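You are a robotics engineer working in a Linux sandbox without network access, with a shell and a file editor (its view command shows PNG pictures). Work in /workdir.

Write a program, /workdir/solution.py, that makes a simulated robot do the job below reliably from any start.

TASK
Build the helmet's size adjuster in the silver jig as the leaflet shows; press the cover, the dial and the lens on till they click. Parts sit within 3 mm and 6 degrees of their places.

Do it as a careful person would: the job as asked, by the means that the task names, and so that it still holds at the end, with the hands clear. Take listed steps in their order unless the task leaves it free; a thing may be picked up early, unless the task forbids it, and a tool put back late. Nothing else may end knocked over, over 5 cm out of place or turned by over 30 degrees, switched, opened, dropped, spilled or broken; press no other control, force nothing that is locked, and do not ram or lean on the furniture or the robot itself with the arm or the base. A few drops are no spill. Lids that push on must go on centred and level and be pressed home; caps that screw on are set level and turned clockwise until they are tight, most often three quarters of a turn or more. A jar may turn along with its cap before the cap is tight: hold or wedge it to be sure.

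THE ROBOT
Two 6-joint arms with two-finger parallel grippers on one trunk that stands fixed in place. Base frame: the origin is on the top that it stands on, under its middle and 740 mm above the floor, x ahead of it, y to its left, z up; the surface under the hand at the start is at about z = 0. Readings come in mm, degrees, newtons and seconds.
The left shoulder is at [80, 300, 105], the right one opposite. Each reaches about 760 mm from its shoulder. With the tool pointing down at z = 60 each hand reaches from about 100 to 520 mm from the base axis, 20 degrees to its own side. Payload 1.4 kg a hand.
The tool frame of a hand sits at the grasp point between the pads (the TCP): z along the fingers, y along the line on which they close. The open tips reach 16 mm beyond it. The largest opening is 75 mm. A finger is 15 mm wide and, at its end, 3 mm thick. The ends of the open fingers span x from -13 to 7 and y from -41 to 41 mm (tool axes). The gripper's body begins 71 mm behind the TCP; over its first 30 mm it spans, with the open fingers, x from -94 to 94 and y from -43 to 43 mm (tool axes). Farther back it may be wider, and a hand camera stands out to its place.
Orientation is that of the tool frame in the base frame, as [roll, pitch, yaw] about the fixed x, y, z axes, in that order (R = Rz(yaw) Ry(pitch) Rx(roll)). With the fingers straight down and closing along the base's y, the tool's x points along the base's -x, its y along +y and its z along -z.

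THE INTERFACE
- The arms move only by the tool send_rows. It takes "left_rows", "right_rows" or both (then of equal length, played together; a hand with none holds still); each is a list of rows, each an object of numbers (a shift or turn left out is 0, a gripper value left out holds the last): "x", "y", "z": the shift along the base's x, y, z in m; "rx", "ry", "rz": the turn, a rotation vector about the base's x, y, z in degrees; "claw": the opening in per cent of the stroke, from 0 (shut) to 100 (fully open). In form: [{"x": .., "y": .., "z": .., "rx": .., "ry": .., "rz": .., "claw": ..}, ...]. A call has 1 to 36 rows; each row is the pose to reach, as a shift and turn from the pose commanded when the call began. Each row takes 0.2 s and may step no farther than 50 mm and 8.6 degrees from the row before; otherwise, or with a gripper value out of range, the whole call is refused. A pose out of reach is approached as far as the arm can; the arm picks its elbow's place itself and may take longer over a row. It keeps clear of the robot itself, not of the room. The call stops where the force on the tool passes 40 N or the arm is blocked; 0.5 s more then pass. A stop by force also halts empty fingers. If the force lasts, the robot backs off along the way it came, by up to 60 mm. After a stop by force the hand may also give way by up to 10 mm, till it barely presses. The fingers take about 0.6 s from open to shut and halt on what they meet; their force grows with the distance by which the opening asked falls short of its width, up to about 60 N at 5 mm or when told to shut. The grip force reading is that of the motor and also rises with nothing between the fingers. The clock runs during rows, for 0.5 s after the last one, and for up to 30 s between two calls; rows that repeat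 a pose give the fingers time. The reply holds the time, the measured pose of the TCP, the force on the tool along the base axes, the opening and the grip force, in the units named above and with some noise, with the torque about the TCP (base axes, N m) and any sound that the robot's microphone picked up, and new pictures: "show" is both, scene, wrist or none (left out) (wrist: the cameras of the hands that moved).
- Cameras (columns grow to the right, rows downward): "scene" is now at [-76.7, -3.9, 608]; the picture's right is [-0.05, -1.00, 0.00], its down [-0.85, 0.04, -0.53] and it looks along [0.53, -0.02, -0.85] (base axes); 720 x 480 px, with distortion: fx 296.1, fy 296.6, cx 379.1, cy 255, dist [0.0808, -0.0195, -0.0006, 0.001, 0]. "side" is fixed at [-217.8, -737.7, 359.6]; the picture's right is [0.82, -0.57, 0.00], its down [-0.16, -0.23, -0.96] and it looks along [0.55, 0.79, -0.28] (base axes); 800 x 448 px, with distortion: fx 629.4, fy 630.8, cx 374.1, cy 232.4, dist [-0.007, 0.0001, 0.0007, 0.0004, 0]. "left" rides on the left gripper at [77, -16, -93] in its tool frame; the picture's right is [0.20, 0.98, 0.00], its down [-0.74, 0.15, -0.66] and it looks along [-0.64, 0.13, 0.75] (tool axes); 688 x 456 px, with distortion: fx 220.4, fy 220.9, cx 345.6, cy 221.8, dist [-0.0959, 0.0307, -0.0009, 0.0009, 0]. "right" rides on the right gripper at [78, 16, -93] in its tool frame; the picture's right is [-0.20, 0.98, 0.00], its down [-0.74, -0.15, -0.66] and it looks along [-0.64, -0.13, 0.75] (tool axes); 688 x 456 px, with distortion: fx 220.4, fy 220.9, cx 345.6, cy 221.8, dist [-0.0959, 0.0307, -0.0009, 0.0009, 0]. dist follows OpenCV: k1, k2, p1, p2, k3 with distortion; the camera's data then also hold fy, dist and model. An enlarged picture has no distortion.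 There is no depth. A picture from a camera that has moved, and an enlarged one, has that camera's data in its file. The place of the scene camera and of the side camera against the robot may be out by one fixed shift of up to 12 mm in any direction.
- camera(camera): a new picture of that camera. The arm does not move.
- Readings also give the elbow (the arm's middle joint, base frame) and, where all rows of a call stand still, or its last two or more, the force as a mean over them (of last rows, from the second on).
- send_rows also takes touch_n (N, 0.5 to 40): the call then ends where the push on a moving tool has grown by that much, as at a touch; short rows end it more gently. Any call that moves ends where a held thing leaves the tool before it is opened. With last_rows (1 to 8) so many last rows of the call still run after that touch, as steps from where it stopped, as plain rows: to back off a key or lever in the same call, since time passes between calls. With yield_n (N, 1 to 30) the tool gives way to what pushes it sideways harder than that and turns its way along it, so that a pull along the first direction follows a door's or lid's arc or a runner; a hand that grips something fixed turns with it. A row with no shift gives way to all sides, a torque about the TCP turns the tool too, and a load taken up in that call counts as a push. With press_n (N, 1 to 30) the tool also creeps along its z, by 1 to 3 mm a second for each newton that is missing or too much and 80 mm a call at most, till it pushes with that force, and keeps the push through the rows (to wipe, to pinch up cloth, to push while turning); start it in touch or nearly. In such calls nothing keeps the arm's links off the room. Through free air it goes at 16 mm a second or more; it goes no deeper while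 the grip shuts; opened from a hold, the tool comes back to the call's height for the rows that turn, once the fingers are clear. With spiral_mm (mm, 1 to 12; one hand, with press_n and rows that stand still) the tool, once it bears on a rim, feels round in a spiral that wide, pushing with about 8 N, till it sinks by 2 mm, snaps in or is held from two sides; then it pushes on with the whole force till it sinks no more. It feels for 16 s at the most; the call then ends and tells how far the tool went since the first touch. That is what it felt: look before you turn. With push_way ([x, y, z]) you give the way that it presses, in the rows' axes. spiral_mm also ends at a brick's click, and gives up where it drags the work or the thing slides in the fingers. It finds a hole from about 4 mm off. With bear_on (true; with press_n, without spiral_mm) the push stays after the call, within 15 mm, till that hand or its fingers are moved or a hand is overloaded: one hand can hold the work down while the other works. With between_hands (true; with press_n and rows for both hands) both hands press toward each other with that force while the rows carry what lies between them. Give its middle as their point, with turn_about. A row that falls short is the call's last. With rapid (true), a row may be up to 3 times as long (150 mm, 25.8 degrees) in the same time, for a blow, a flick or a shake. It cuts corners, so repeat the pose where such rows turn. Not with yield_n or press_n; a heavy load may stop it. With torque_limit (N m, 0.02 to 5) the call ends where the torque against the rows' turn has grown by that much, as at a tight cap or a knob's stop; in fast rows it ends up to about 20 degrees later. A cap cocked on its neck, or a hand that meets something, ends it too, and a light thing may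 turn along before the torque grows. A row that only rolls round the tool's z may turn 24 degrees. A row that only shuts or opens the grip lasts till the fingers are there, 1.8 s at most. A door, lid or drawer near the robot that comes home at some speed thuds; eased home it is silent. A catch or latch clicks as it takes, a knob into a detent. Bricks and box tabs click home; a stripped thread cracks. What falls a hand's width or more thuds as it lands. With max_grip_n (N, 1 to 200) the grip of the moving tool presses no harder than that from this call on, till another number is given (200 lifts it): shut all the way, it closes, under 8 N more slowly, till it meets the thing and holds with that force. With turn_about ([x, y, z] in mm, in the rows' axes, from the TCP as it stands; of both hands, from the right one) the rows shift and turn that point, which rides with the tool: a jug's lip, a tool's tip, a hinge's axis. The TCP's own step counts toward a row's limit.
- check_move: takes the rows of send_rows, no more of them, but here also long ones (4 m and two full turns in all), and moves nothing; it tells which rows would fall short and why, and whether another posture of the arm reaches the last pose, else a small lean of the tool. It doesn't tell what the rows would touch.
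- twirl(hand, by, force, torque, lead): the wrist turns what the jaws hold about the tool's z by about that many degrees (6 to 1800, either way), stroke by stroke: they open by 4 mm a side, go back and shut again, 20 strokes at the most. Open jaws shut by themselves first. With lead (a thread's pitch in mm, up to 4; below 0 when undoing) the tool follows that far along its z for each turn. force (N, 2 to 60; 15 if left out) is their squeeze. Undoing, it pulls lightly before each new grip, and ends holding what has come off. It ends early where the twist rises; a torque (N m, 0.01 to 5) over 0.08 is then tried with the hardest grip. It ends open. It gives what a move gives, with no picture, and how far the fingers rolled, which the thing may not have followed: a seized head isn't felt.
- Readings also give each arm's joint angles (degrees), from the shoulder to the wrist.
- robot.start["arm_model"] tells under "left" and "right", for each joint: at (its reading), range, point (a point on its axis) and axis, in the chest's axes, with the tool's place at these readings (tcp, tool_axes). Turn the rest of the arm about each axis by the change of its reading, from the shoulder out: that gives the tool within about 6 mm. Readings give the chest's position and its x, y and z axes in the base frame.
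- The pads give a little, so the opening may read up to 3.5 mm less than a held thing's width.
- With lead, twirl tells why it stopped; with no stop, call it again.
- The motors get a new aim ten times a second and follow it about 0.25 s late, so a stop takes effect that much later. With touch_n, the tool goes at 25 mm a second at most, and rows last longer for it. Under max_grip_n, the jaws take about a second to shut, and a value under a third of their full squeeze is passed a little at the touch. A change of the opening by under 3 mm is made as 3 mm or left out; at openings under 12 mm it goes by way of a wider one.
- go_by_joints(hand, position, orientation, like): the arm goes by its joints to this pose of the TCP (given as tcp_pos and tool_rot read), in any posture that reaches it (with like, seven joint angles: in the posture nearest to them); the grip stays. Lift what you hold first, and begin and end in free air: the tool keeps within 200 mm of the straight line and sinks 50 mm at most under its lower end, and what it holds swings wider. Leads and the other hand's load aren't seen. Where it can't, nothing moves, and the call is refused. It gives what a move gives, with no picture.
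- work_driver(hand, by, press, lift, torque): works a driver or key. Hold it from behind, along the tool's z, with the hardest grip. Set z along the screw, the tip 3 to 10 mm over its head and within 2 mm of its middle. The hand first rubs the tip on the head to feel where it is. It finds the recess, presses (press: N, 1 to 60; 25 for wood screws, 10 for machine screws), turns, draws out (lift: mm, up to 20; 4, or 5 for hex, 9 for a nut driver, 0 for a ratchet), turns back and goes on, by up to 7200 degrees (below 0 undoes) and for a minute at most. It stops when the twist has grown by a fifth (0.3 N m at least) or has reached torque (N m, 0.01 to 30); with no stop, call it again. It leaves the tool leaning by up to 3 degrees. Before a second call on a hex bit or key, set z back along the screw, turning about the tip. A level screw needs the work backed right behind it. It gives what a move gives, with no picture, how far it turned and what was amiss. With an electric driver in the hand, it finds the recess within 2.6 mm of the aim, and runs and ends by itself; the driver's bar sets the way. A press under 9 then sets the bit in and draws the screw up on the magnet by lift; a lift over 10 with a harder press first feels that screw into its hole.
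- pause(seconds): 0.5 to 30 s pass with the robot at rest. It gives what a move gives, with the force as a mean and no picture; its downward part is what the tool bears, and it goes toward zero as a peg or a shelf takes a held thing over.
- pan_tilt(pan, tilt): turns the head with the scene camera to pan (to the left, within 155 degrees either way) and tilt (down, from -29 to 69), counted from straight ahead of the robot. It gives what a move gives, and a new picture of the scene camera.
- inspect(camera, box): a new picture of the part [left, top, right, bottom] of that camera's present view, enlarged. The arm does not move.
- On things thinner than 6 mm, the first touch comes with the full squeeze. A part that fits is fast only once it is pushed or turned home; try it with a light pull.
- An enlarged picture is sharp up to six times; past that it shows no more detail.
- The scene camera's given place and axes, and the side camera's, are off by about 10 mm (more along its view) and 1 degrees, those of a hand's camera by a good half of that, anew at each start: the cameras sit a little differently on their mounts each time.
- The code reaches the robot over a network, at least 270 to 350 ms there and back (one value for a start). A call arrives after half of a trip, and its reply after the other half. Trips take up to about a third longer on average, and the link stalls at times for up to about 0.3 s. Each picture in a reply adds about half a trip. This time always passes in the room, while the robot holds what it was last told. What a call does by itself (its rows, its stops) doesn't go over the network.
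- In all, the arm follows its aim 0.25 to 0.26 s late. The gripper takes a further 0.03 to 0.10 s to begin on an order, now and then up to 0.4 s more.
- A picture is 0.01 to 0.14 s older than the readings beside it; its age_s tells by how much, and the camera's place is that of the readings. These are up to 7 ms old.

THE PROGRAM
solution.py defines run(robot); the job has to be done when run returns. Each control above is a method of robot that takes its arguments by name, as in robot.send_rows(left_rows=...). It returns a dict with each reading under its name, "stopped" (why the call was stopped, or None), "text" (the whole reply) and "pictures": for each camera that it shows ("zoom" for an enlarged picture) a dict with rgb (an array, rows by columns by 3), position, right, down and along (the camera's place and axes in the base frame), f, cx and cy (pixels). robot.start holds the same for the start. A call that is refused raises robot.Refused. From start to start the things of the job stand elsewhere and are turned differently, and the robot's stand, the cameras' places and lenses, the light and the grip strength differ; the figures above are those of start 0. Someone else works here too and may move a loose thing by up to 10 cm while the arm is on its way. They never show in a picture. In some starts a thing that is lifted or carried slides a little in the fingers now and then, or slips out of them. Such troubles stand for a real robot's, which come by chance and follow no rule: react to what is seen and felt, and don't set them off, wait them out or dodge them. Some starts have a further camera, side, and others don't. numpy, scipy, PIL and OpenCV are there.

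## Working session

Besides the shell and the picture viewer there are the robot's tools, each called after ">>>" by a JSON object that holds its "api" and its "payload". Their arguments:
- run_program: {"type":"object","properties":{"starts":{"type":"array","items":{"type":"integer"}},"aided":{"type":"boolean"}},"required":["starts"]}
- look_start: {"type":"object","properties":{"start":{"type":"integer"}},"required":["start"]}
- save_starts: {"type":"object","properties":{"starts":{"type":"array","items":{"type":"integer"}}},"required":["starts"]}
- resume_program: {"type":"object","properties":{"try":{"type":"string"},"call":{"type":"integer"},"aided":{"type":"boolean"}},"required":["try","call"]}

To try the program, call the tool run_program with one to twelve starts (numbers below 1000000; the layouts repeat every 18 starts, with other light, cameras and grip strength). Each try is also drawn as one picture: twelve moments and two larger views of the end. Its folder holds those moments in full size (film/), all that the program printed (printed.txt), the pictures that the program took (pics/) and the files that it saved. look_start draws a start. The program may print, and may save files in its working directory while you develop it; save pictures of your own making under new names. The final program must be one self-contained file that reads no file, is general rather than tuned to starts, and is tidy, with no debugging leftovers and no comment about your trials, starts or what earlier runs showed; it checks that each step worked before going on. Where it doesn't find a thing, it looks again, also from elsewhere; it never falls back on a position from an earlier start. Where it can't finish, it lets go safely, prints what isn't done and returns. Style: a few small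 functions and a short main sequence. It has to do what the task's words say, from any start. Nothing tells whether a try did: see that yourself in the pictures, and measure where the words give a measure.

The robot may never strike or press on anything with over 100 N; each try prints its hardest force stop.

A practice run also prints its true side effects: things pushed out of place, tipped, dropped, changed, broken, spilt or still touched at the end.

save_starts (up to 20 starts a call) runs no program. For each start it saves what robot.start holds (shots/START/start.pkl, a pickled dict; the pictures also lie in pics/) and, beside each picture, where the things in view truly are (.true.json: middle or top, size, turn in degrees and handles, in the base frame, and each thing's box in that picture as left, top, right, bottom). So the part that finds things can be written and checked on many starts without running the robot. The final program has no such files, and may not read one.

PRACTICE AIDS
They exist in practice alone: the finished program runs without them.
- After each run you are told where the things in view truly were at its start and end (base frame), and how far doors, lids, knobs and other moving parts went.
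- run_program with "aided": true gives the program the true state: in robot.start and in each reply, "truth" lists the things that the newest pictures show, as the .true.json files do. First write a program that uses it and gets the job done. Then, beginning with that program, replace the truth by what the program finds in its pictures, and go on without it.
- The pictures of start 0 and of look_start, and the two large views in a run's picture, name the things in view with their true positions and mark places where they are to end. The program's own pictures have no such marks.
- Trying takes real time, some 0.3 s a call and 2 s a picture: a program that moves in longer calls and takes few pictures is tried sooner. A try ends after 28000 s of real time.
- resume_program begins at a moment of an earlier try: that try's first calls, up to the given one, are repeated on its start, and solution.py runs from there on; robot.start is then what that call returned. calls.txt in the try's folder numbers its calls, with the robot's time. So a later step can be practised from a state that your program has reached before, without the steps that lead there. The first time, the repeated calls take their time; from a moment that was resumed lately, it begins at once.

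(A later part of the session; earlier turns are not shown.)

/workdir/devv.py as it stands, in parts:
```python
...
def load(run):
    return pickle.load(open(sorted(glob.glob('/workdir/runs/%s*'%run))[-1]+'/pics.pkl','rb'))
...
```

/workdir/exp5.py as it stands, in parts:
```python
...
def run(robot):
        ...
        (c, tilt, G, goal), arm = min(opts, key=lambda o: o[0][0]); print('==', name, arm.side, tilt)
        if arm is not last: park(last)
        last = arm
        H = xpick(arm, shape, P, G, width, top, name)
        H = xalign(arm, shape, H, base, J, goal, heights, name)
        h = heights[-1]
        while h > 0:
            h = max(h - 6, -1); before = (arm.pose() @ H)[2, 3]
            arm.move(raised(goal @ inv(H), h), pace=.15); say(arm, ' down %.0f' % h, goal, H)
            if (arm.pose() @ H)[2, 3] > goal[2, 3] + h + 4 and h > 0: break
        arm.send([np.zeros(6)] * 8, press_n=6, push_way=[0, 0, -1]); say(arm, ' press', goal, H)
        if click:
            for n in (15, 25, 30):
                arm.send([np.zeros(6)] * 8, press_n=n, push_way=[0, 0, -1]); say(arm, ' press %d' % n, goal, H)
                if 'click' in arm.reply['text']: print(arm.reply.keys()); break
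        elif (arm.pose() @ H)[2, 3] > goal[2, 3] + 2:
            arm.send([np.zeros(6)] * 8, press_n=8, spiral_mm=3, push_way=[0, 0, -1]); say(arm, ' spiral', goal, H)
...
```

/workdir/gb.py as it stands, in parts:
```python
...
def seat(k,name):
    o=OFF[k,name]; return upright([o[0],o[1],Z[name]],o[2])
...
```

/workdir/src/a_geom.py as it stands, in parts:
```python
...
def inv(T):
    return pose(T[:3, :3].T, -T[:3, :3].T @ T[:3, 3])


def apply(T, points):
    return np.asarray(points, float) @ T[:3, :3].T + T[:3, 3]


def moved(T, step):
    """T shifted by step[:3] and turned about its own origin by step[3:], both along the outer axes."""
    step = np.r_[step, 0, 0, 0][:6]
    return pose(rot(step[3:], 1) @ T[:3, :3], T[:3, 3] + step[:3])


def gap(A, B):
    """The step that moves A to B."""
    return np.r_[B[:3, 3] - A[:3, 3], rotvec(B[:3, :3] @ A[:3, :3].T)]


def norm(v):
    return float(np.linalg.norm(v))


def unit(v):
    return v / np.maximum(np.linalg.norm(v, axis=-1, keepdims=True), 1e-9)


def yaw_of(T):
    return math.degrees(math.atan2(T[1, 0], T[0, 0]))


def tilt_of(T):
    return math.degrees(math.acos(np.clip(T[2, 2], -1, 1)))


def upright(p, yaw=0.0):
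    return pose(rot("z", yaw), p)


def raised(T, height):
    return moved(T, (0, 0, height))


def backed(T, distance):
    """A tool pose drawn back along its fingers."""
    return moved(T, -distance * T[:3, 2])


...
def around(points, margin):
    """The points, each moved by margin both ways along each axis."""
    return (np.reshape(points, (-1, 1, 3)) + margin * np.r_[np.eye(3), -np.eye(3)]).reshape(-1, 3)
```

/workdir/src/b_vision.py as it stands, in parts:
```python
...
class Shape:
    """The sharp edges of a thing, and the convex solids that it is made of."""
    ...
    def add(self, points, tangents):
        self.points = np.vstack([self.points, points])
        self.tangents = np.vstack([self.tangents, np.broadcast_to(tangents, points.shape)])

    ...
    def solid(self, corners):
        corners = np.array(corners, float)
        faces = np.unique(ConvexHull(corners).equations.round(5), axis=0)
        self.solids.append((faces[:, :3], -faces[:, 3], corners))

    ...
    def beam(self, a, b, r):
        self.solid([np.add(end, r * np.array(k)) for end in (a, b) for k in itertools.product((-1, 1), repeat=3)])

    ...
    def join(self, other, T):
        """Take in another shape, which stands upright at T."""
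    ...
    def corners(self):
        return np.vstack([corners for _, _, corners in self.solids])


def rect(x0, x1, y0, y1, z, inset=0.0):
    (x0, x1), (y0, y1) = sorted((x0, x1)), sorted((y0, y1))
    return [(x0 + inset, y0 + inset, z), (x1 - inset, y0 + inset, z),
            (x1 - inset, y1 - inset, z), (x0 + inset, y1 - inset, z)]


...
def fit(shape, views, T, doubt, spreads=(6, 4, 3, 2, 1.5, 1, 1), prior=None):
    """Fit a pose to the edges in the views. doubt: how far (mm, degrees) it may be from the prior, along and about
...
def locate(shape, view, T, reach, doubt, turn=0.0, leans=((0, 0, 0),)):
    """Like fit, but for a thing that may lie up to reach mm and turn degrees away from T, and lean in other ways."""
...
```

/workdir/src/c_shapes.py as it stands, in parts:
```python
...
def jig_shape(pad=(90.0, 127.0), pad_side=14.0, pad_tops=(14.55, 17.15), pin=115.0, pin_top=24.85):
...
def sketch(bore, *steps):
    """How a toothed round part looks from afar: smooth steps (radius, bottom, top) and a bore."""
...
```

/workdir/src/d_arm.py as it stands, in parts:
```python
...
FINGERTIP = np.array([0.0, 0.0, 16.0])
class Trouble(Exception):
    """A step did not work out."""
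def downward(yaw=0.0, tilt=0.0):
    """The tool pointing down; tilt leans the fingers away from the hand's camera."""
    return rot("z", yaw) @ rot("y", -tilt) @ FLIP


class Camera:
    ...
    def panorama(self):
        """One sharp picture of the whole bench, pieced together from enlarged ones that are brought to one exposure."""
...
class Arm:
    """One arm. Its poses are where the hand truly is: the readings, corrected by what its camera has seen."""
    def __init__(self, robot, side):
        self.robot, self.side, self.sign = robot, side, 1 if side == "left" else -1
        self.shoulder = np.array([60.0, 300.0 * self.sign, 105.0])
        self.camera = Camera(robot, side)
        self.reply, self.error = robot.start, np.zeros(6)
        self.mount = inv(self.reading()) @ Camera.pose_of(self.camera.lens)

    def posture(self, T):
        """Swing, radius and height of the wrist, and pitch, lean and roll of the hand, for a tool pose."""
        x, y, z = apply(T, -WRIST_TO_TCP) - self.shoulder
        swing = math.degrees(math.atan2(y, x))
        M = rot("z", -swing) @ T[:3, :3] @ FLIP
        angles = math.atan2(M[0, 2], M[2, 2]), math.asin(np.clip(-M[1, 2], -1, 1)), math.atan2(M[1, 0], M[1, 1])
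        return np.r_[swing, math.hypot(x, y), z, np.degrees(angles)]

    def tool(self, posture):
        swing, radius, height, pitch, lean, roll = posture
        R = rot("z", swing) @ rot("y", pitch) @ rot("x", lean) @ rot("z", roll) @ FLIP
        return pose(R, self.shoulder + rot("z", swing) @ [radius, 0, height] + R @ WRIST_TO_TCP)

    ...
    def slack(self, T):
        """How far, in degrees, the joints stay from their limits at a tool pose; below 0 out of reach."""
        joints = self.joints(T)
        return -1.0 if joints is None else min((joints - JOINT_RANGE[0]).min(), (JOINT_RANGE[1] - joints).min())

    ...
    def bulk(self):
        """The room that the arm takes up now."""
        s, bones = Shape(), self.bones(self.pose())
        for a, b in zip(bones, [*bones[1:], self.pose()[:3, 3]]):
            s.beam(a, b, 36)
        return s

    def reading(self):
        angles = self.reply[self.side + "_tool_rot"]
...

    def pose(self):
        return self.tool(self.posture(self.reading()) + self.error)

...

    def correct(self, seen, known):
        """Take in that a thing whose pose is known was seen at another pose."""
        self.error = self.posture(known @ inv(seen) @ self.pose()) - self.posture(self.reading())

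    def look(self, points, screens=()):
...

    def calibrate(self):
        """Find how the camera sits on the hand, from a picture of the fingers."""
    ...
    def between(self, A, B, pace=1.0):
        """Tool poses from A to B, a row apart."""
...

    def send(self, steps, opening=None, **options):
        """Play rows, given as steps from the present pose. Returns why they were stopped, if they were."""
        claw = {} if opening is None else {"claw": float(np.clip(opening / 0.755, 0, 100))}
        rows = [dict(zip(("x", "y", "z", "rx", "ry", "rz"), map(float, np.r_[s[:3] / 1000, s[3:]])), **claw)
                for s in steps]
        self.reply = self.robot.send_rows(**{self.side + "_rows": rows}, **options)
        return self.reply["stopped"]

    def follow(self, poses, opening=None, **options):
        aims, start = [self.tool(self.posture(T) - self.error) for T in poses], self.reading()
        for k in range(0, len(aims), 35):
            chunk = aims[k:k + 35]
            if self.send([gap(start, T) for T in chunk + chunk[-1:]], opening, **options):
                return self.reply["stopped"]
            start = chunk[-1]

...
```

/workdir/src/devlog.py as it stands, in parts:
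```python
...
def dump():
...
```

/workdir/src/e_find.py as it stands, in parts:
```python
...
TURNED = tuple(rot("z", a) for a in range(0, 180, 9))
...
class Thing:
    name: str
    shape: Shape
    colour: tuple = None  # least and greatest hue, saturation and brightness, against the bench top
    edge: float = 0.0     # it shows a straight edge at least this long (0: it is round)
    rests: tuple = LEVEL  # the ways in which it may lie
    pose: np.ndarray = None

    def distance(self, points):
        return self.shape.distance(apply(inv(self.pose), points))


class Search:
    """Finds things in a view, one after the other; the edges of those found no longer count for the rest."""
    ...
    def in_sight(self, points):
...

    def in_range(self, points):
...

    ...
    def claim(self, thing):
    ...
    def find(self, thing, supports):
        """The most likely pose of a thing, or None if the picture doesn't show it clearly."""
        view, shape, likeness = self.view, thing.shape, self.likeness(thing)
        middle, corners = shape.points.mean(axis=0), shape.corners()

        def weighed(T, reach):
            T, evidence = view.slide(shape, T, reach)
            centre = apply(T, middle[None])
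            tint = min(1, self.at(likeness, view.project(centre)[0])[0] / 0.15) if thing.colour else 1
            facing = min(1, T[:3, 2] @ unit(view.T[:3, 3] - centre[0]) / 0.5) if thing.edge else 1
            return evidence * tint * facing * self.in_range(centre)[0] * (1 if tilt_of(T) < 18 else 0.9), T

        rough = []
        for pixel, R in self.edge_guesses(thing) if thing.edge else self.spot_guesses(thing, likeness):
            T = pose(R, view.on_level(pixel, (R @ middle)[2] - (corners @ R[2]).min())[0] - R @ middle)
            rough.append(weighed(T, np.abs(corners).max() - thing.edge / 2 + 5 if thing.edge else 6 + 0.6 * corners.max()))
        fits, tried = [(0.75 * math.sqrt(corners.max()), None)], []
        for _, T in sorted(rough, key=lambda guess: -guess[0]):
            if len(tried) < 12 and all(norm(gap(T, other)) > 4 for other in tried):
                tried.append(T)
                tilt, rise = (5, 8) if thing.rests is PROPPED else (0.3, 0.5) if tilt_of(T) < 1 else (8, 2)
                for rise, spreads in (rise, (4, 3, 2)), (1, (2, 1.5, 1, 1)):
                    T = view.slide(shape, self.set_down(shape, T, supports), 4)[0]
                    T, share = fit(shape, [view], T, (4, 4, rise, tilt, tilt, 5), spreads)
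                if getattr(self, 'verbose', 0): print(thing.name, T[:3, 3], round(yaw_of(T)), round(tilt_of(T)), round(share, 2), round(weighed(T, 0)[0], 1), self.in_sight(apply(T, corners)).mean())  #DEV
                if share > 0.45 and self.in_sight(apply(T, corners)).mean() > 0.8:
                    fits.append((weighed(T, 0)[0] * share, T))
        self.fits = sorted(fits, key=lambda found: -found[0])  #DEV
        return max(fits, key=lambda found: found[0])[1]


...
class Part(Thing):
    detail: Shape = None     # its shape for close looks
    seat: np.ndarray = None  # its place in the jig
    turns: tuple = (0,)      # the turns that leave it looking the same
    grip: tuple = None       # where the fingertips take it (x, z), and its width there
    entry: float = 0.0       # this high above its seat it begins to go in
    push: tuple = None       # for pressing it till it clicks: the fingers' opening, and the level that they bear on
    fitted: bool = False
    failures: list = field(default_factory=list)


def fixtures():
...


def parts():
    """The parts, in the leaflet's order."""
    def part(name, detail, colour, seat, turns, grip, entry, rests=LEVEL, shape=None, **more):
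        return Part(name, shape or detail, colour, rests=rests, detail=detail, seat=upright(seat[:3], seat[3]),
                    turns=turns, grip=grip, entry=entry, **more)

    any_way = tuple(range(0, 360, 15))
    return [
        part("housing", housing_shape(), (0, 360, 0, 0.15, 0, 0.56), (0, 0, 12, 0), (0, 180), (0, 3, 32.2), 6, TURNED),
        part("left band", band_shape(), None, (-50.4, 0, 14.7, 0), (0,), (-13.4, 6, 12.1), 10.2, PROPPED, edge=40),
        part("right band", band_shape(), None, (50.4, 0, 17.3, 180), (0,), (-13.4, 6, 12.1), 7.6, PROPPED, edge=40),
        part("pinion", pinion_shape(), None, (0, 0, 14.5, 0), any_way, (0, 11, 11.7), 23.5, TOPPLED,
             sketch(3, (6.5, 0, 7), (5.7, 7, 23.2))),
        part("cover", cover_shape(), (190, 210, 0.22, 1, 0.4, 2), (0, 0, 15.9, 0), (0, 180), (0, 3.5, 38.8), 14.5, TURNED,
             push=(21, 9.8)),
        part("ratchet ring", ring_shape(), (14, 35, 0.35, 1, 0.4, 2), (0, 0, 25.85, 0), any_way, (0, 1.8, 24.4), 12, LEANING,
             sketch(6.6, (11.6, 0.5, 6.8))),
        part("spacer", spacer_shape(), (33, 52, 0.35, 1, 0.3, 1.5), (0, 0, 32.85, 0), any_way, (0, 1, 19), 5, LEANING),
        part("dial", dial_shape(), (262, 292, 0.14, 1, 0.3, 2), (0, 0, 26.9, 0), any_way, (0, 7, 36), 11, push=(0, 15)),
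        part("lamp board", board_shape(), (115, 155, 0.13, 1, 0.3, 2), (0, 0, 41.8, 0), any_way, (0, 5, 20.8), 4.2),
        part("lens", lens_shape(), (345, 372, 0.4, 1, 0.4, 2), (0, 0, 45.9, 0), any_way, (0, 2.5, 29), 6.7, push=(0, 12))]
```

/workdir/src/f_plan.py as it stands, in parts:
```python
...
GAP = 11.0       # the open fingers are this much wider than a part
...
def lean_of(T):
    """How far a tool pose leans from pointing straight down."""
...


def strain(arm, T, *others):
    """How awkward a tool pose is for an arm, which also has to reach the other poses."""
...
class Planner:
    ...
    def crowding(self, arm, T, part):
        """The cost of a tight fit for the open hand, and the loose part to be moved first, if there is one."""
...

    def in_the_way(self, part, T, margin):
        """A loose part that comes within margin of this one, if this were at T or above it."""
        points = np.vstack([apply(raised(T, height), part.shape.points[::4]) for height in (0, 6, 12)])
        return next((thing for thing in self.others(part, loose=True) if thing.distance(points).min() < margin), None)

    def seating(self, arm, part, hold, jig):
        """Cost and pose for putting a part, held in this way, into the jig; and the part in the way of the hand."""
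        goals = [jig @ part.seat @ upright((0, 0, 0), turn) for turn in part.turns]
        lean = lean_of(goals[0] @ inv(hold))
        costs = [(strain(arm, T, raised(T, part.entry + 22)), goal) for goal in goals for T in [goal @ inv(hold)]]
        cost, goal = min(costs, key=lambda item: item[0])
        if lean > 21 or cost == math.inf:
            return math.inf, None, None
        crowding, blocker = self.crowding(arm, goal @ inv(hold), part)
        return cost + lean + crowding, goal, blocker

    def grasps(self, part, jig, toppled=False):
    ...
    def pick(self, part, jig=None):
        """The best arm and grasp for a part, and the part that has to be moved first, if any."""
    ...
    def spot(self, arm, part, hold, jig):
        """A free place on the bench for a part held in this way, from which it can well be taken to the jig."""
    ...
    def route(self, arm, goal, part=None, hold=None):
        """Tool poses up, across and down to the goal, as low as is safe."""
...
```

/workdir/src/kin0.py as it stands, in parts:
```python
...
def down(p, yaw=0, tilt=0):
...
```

```bash
cd /workdir && python - <<'E'
s=open('src/e_find.py').read()
s=s.replace('''    pose: np.ndarray = None

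''','''    pose: np.ndarray = None
    clarity: float = 0.0  # how well it showed there; from 1 on there is little doubt
    misses: list = field(default_factory=list)  # places where a closer look didn't find it

''',1)
s=s.replace('''"""The most likely pose of a thing, or None if the picture doesn't show it clearly."""''','''"""How clearly the picture shows a thing, and its most likely pose (or None)."""''')
s=s.replace('''            return evidence * tint * facing * self.in_range(centre)[0] * (1 if tilt_of(T) < 18 else 0.9), T
''','''            odds = (1 if tilt_of(T) < 18 else 0.9) * 0.5 ** sum(norm(T[:2, 3] - p[:2]) < 15 for p in thing.misses)
            return evidence * tint * facing * odds * self.in_range(centre)[0], T
''')
s=s.replace("fits, tried = [(0.75 * math.sqrt(corners.max()), None)], []","fits, tried = [(0.3, None)], []")
s=s.replace("(0.3, 0.5) if tilt_of(T) < 1 else (8, 2)","(0.3, 0.5) if tilt_of(T) < 1 else (4, 2)")
s=s.replace('''                if share > 0.45 and self.in_sight(apply(T, corners)).mean() > 0.8:
                    fits.append((weighed(T, 0)[0] * share, T))''','''                if share > 0.4:
                    shown = self.in_sight(apply(T, corners)).mean()
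                    fits.append((weighed(T, 0)[0] * share * shown ** 2 / (1.4 * math.sqrt(corners.max())), T))''')
s=s.replace("return max(fits, key=lambda found: found[0])[1]","return max(fits, key=lambda found: found[0])")
s=s.replace("sketch(3, (6.5, 0, 7), (5.7, 7, 23.2))","sketch(3, (6.7, 0, 7), (5.7, 7, 23.2))")
s=s.replace('''    entry: float = 0.0 ''','''    entry: float = 0.0 ''')
s=s.replace('''    failures: list = field(default_factory=list)

''','''    failures: list = field(default_factory=list)  # arms and tool orientations with which a pick went wrong

''')
open('src/e_find.py','w').write(s)

s=open('src/d_arm.py').read()
s=s.replace('''        s, bones = Shape(), self.bones(self.pose())
        for a, b in zip(bones, [*bones[1:], self.pose()[:3, 3]]):
            s.beam(a, b, 36)
        return s
''','''        s, T = Shape(), self.pose()
        bones = self.bones(T)
        for a, b, r in zip(bones, bones[1:], (36, 46, 46, 46)):
            s.beam(a, b, r)
        s.solid(apply(T, rect(-25, 25, -60, 60, 35) + rect(-110, 110, -70, 70, -70) + rect(-110, 110, -70, 70, -120)))
        return s
''')
s=s.replace('''        self.reply, self.error = robot.start, np.zeros(6)
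''','''        self.reply, self.error = robot.start, np.zeros(6)
        self.clicks, self.oriented = 0, False
''')
s=s.replace('''    def correct(self, seen, known):''','''    def load(self):
        """How hard the hand bears down."""
        return self.reply[self.side + "_ft_force"][2]

    def correct(self, seen, known):''')
s=s.replace('''        return self.reply["stopped"]

    def follow''','''        self.clicks += "heard: snap" in self.reply["text"]
        return self.reply["stopped"]

    def follow''')
a=s.index('    def follow(')
s=s[:a]+'''    def follow(self, poses, opening=None):
        aims, start = [self.tool(self.posture(T) - self.error) for T in poses], self.reading()
        for k in range(0, len(aims), 35):
            chunk = aims[k:k + 35]
            if self.send([gap(start, T) for T in chunk + chunk[-1:]], opening):
                raise Trouble(f"the {self.side} arm was stopped ({self.reply['stopped']})")
            start = chunk[-1]

    def move(self, T, pace=0.4):
        self.follow(self.between(self.pose(), T, pace))

    def settle(self, T, within, height, turn=0.8, tries=7):
        """Go to T and correct till the fingertips are within so many mm of their place, or bear on something."""
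        for _ in range(tries):
            now = self.pose()
            miss = np.r_[apply(T, FINGERTIP) - apply(now, FINGERTIP), gap(now, T)[3:]]
            level = norm(miss[3:5]) < 1.0 and abs(miss[5]) < turn
            if level and norm(miss[:2]) < within and abs(miss[2]) < height or self.load() > 6 and miss[2] < 0:
                return
            self.move(moved(now, miss[:3]) if level else T)

    def press(self, force, rows=8, **options):
        return self.send([np.zeros(6)] * rows, press_n=force, push_way=[0, 0, -1], **options)

    def ease(self):
        """Take back a push, till the hand barely presses."""
        for _ in range(6):
            if self.load() > 2.5:
                self.send([np.r_[0, 0, 0.7 * self.load() * k, 0, 0, 0] for k in (0.5, 1, 1)])

    def grip(self, opening):
        self.send([np.zeros(6)] * 3, opening)
'''
open('src/d_arm.py','w').write(s)

s=open('src/b_vision.py').read()
s=s.replace('''        self.solid([np.add(end, r * np.array(k)) for end in (a, b) for k in itertools.product((-1, 1), repeat=3)])''',
'''        ball = r * unit(np.array(list(itertools.product((-1.0, 0, 1), repeat=3))))
        self.solid(np.r_[a + ball, b + ball])''')
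open('src/b_vision.py','w').write(s)

s=open('src/f_plan.py').read()
s=s.replace('''    def in_the_way(self, part, T, margin):
        """A loose part that comes within margin of this one, if this were at T or above it."""
        points = np.vstack([apply(raised(T, height), part.shape.points[::4]) for height in (0, 6, 12)])
''','''    def in_the_way(self, part, T, margin):
        """A loose part that would come within margin of this one, on its way up from T."""
        points = np.vstack([apply(raised(T, height), part.shape.points[::4]) for height in (5, 10, 15)])
''')
s=s.replace('''        crowding, blocker = self.crowding(arm, goal @ inv(hold), part)
        return cost + lean + crowding, goal, blocker
''','''        crowding, blocker = self.crowding(arm, goal @ inv(hold), part)
        return (cost + lean + crowding if crowding < 28 or blocker else math.inf), goal, blocker
''')
open('src/f_plan.py','w').write(s)
E
cat > src/g_job.py <<'E'


# ---------------------------------------------------------------- keeping track of the bench

PARKED = (120, 280, 250)
LOOKOUTS = PARKED, (0, 380, 280), (140, 360, 260), (-25, 300, 280)
CONFIRMED = 0.42  # a thing counts as seen where this share of its edges shows


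class Bench:
    """The robot, and what it knows of the things before it."""

    def __init__(self, robot):
        self.arms = [Arm(robot, side) for side in ("left", "right")]
        self.scene, self.scene_error = Camera(robot, "scene"), np.eye(4)
        self.stand, self.leaflet, self.jig, *self.trays = fixtures()
        self.parts = parts()
        self.things = [self.stand, self.leaflet, self.jig, *self.trays, *self.parts]
        self.planner = Planner(self.arms, self.things)
        self.assembly = jig_shape()
        self.held = None  # the arm, the part, and its pose in the tool frame
        robot.pan_tilt(pan=0, tilt=60)

    def go(self, arm, goal, opening=None):
        part, hold = self.held[1:] if self.held and self.held[0] is arm else (None, None)
        arm.follow(self.planner.route(arm, goal, part, hold), opening)

    def park(self, arm, place=PARKED):
        goal = arm.tool([place[0] * arm.sign, *place[1:], 0, 0, 0])
        if norm(gap(arm.pose(), goal)) > 40:
            self.go(arm, goal)

    def overview(self):
        """A picture of the whole bench, tied to the base frame by the arms' base plates."""
        view = self.scene.panorama()
        T, share = locate(self.stand.shape, view, np.eye(4), 50, (12, 12, 15, 0.7, 0.7, 1), 2)
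        if share > 0.65:
            self.scene_error = T
        view.T = inv(self.scene_error) @ view.T
        return view

    def search(self, view):
        """Look in a view for all that hasn't been seen clearly."""
        search = Search(view, [self.stand] + [Thing("arm", arm.bulk(), pose=np.eye(4)) for arm in self.arms])
        supports = []
        for thing in sorted(self.things, key=lambda t: isinstance(t, Part) and not t.fitted and 1 + (not t.colour)):
            if thing.clarity < 1:
                clarity, T = search.find(thing, supports if isinstance(thing, Part) else [])
                if T is not None and clarity > thing.clarity:
                    thing.clarity, thing.pose = clarity, T
            if thing.clarity > 0:
                search.claim(thing)
                if thing is self.leaflet:
                    search.masks.append(thing)
                elif thing.rests is TURNED or thing in (self.jig, *self.trays) or getattr(thing, "fitted", False):
                    supports.append(thing)
        log_search(self, view)  #DEV

    def survey(self, wanted):
        """Find the loose things anew, with the arms in one place after the other till the wanted ones are clear."""
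        for thing in [self.leaflet] + [part for part in self.parts if not part.fitted]:
            thing.clarity = 0.0
        for place in LOOKOUTS:
            for arm in self.arms:
                self.park(arm, place)
            self.search(self.overview())
            if all(thing.clarity >= 1 for thing in wanted):
                break
        for thing in self.things:
            if thing.clarity == 0 and thing is not self.leaflet:
                thing.pose = None

    def sight_jig(self, arm, view, rough=False):
        """Correct the arm by where its camera sees the jig with the parts in it. Returns by how much."""
        search = (30, (10, 10, 4, 2, 2, 4), 10) if rough else (8, (3, 3, 1.5, 0.7, 0.7, 1))
        seen, share = locate(self.assembly, view, self.jig.pose, *search)
        log_fit("jig", view, self.assembly, self.jig.pose, seen, share)  #DEV
        if share < CONFIRMED:
            raise Trouble("the jig doesn't look as it should")
        arm.correct(seen, self.jig.pose)
        return norm(gap(seen, self.jig.pose))

    def employ(self, arm):
        """Get the other arm out of the way, and let this one take its bearings if it has none."""
        self.park(next(other for other in self.arms if other is not arm))
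        if not arm.oriented:
            x, y, _ = self.jig.pose[:3, 3] - arm.shoulder
            self.go(arm, arm.tool([math.degrees(math.atan2(y, x)), min(math.hypot(x, y) - 10, 400), 255, 0, 0, 0]), 75)
            arm.calibrate()
            self.sight_jig(arm, arm.look(around(apply(self.jig.pose, [(-110, 0, 12), (110, 0, 12)]), 45)), rough=True)
            arm.oriented = True


# ---------------------------------------------------------------- picking up and setting down

def extent(part, T, margin):
    return around(apply(T, part.shape.corners()), margin)


def sight_part(arm, part, rough):
    """Where the hand's camera sees a part that lies on the bench."""
    view, size = arm.look(extent(part, part.pose, 18 if rough else 5)), np.abs(part.shape.points).max(axis=0)
    if rough:
        roll, pitch = np.minimum(12, 400 / size[1::-1])
        leans = [(0, 0, 0), (roll, 0, 0), (-roll, 0, 0), (0, pitch, 0), (0, -pitch, 0)]
        leans += [(180, 0, 0)] * (tilt_of(part.pose) > 70)
        seen, share = locate(part.detail, view, part.pose, 22, (10, 10, 4, 3, 3, 4), 6, leans)
    else:
        seen, share = locate(part.detail, view, part.pose, 4, (2, 2, 1, 1.5, 1.5, 2))
    log_fit(part.name + (" rough" if rough else " fine"), view, part.detail, part.pose, seen, share)  #DEV
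    if share < CONFIRMED:
        part.misses.append(part.pose[:3, 3])
        raise Trouble(f"the {part.name} isn't where it was")
    return seen


def sight_held(bench, view, settled=False):
    """Measure how the part sits in the fingers. Returns its pose."""
    arm, part, hold = bench.held
    expected = arm.pose() @ hold
    seen, share = fit(part.detail, [view], expected, (0.7, 0.7, 0.5, 1, 1, 1), (3, 2, 1.5, 1, 1))
    if not settled or share < 0.85 * part.clarity_in_hand:
        leans = [angle * hold[1, :3] for angle in (0, 5, -5, 11, -11, 18, -18)]
        seen, share = max((seen, share), locate(part.detail, view, expected, 8, (2, 2, 2, 2, 2, 2), 0, leans),
                          key=lambda found: found[1])
        part.clarity_in_hand = share
    log_fit(part.name + " held", view, part.detail, expected, seen, share)  #DEV
    if share < CONFIRMED or not gripping(arm, part):
        raise Trouble(f"the {part.name} isn't held as it should be")
    bench.held = arm, part, inv(arm.pose()) @ seen
    return seen


def gripping(arm, part):
    return -5 < arm.opening() - part.grip[2] < 3


def approach(bench, part):
    """Bring an open hand just over a part. Returns the arm, and the grasp."""
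    clear = part.shape.corners()[:, 2].max() - part.grip[1] + 3
    for _ in range(3):
        arm, grasp, _ = bench.planner.pick(part, bench.jig.pose)
        log_plan(bench, part, arm, grasp)  #DEV
        bench.employ(arm)
        part.failures.append((arm, (part.pose @ grasp)[:3, :3]))
        bench.go(arm, backed(part.pose @ grasp, clear + 20), part.grip[2] + GAP)
        thought, part.pose = part.pose, sight_part(arm, part, rough=True)
        part.failures.pop()
        if len(part.turns) > 2:
            part.pose = part.pose @ upright((0, 0, 0), -yaw_of(inv(thought) @ part.pose))
        if norm(gap(thought, part.pose)) < 12 and arm.slack(part.pose @ grasp) > 1:
            break
    arm.settle(backed(part.pose @ grasp, clear), 1.5, 2, 1.5)
    return arm, grasp


def take(bench, part):
    """Pick a part up."""
    arm, grasp = approach(bench, part)
    part.failures.append((arm, arm.pose()[:3, :3]))
    part.pose = sight_part(arm, part, rough=False)
    arm.move(backed(part.pose @ grasp, 3), 0.3)
    arm.settle(part.pose @ grasp, 1.0, 0.8, 1.2, tries=5)
    hold = inv(arm.pose()) @ part.pose
    log_arm(arm, "grasp", gap(inv(grasp), hold))  #DEV
    arm.grip(0)
    log_arm(arm, "shut")  #DEV
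    if not gripping(arm, part):
        raise Trouble(f"the fingers missed the {part.name}")
    bench.held = arm, part, hold
    arm.move(raised(arm.pose(), 28))
    sight_held(bench, arm.look(extent(part, arm.pose() @ hold, 6)))
    part.failures.pop()


def let_go(bench, arm, part):
    arm.ease()
    arm.grip(max(arm.opening() + 6, part.grip[2] + GAP))
    log_arm(arm, "open")  #DEV
    bench.held = None
    arm.move(backed(arm.pose(), 32))


def set_down(bench):
    """Put the held part in a free place on the bench."""
    arm, part, hold = bench.held
    goal = bench.planner.spot(arm, part, hold, bench.jig.pose)
    print("   spot", goal[:3, 3], round(yaw_of(goal)), round(tilt_of(goal)))  #DEV
    bench.go(arm, raised(goal @ inv(hold), 28))
    arm.settle(raised(goal @ inv(hold), 7), 3, 2, 3)
    for _ in range(3):
        if arm.load() < 3:
            arm.press(3, rows=6)
            log_arm(arm, "touch", gap(goal, arm.pose() @ hold))  #DEV
    part.pose = upright((*(arm.pose() @ hold)[:2, 3], 0), yaw_of(goal))
    let_go(bench, arm, part)


# ---------------------------------------------------------------- building

def jig_view(bench, arm, part, T):
    return arm.look(np.r_[extent(part, T, 5), around(apply(bench.jig.pose, (0, 0, 22)), 42)])


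def align(bench, goal, height):
    """Bring the held part to this height over its seat, and look at both. Returns how far off it was thought to be."""
    arm, part, hold = bench.held
    arm.settle(raised(goal @ inv(hold), height), 1.0, 1.2)
    view = jig_view(bench, arm, part, arm.pose() @ hold)
    view.screens.append((part.detail, sight_held(bench, view, settled=True), 1.0))
    return bench.sight_jig(arm, view) + norm(gap(hold, bench.held[2]))


def lower(bench, goal):
    """Lower the held part into its seat, feeling for the way if it catches. Returns whether it went in."""
    arm, part, hold = bench.held
    seated, limit = goal @ inv(hold), 3.5 if part.push else 2.3

    def height():
        return (arm.pose() @ hold)[2, 3] - goal[2, 3]

    arm.settle(raised(seated, part.entry + 3), 0.4, 1.0, 0.4)
    log_arm(arm, "ready", gap(goal, arm.pose() @ hold))  #DEV
    for aim in np.linspace(part.entry + 3, 0, math.ceil(part.entry / 6 + 1.5))[1:]:
        arm.move(raised(seated, aim), 0.15)
        log_arm(arm, "down %.0f" % aim, gap(goal, arm.pose() @ hold))  #DEV
        if arm.load() > 4:
            break
    arm.press(6)
    log_arm(arm, "press", gap(goal, arm.pose() @ hold))  #DEV
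    if height() > limit:
        arm.press(8, spiral_mm=3)
        log_arm(arm, "spiral", gap(goal, arm.pose() @ hold))  #DEV
    return height() < limit


def insert(bench, goal):
    """Put the held part into its seat and let go of it."""
    arm, part, hold = bench.held
    hover = max(part.entry + 16, bench.assembly.corners()[:, 2].max() - goal[2, 3] + 10)
    bench.go(arm, raised(goal @ inv(hold), hover))
    for _ in range(3):
        align(bench, goal, hover)
        for _ in range(3):
            if align(bench, goal, part.entry + 4) < 2.5:
                break
        if lower(bench, goal):
            return let_go(bench, arm, part)
        arm.ease()
        arm.move(raised(arm.pose(), 12))
    raise Trouble(f"the {part.name} won't go in")


def check(bench, arm, part, goal):
    """Look whether a part sits in its seat."""
    view = jig_view(bench, arm, part, goal)
    view.screens.append((part.detail, goal, 1.0))
    before = arm.pose()
    bench.sight_jig(arm, view)
    view.T, view.screens = arm.pose() @ arm.mount, [(*view.screens[0][:1], arm.pose(), 0.7), (bench.assembly, bench.jig.pose, -0.2)]
    part.pose, share = locate(part.detail, view, goal, 4, (1, 1, 1.5, 2, 2, 2), 6 * (len(part.turns) > 2))
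    log_fit(part.name + " done", view, part.detail, goal, part.pose, share)  #DEV
    miss = gap(goal, part.pose)
    turned = abs(miss[5]) if len(part.turns) < 3 else 0
    if share < CONFIRMED or norm(miss[:2]) > 2.2 or miss[2] > (4 if part.push else 2.2) or max(tilt_of(part.pose), turned) > 4:
        raise Trouble(f"the {part.name} doesn't sit right")


def press_home(bench, arm, part, goal, clicks):
    """Press on the middle of a part with the fingertips till it clicks."""
    opening, level = part.push
    tip = apply(goal, (0, 0, level))
    options = [pose(R, tip - R @ FINGERTIP) for yaw in range(0, 360, 15) for tilt in (0, 8, 16) for R in [downward(yaw, tilt)]]
    T = min(options, key=lambda T: strain(arm, T, raised(T, 25)) + lean_of(T) + 0.02 * norm(gap(T, arm.pose())[3:]))
    arm.follow(arm.between(arm.pose(), raised(T, 22), 0.5), opening)
    arm.settle(raised(T, 5), 0.8, 1.5, 3)
    for force, rows in (5, 6), (14, 6), (24, 8), (30, 14):
        if arm.clicks == clicks:
            arm.press(force, rows)
            log_arm(arm, "push %d" % force, gap(T, arm.pose()))  #DEV
    while arm.clicks == clicks and arm.load() < 35 and not arm.reply["stopped"]:
        arm.send([np.r_[0, 0, -2.0 * k, 0, 0, 0] for k in (1, 2, 2)])
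        log_arm(arm, "more", gap(T, arm.pose()))  #DEV
    arm.ease()
    arm.move(raised(arm.pose(), 25))
    if arm.clicks == clicks:
        raise Trouble(f"the {part.name} didn't click")


def advance(bench, part):
    """Carry a part, or one that is in its way, to the next place. Returns whether it is now in the jig."""
    planner, jig = bench.planner, bench.jig.pose
    if jig is None or part.pose is None:
        raise Trouble(f"the {'jig' if jig is None else part.name} isn't to be seen")
    blocker = (planner.in_the_way(part, part.pose, 0) or planner.in_the_way(part, raised(jig @ part.seat, -5), 5)
               or planner.pick(part, jig)[2])
    take(bench, blocker or part)
    arm, _, hold = bench.held
    cost, goal, late_blocker = planner.seating(arm, part, hold, jig) if blocker is None else (math.inf, None, None)
    if cost == math.inf or late_blocker:
        set_down(bench)
        return False
    clicks = arm.clicks
    insert(bench, goal)
    if arm.clicks == clicks:
        check(bench, arm, part, goal)
    if part.push and arm.clicks == clicks:
        press_home(bench, arm, part, goal, clicks)
    part.pose, part.fitted, part.clarity = upright(goal[:3, 3], yaw_of(part.pose)), True, math.inf
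    bench.assembly.join(part.detail, inv(jig) @ part.pose)
    return True


def free_hands(bench):
    """Put down what is held, and take the hands away from the work."""
    if bench.held and bench.held[0].opening() > 3:
        arm, part, _ = bench.held
        arm.ease()
        arm.move(raised(arm.pose(), 25))
        set_down(bench)
    bench.held = None
    for arm in bench.arms:
        if arm.pose()[2, 3] < 70:
            arm.ease()
            arm.grip(min(arm.opening() + 8, 75))
            arm.move(backed(arm.pose(), 32))


def fit_part(bench, part):
    for _ in range(8):
        try:
            if advance(bench, part):
                return
        except Trouble as trouble:
            print(f"Trying again: {trouble}.")
            free_hands(bench)
            bench.survey([part])
    raise Trouble(f"the {part.name} could not be fitted")


def run(robot):
    bench = Bench(robot)
    try:
        bench.survey(bench.things)
        bench.name_bands()
        for part in bench.parts:
            print("==", part.name, "t=%.0f" % max(a.reply["clock"] for a in bench.arms))  #DEV
            fit_part(bench, part)
        print("The size adjuster is built.")
    except Trouble as trouble:
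        print(f"Stopped: {trouble}. Not fitted:", ", ".join(part.name for part in bench.parts if not part.fitted))
    finally:  #DEV
        dump()  #DEV
    for arm in bench.arms:
        bench.park(arm)
E
```

```text
(no output)
```

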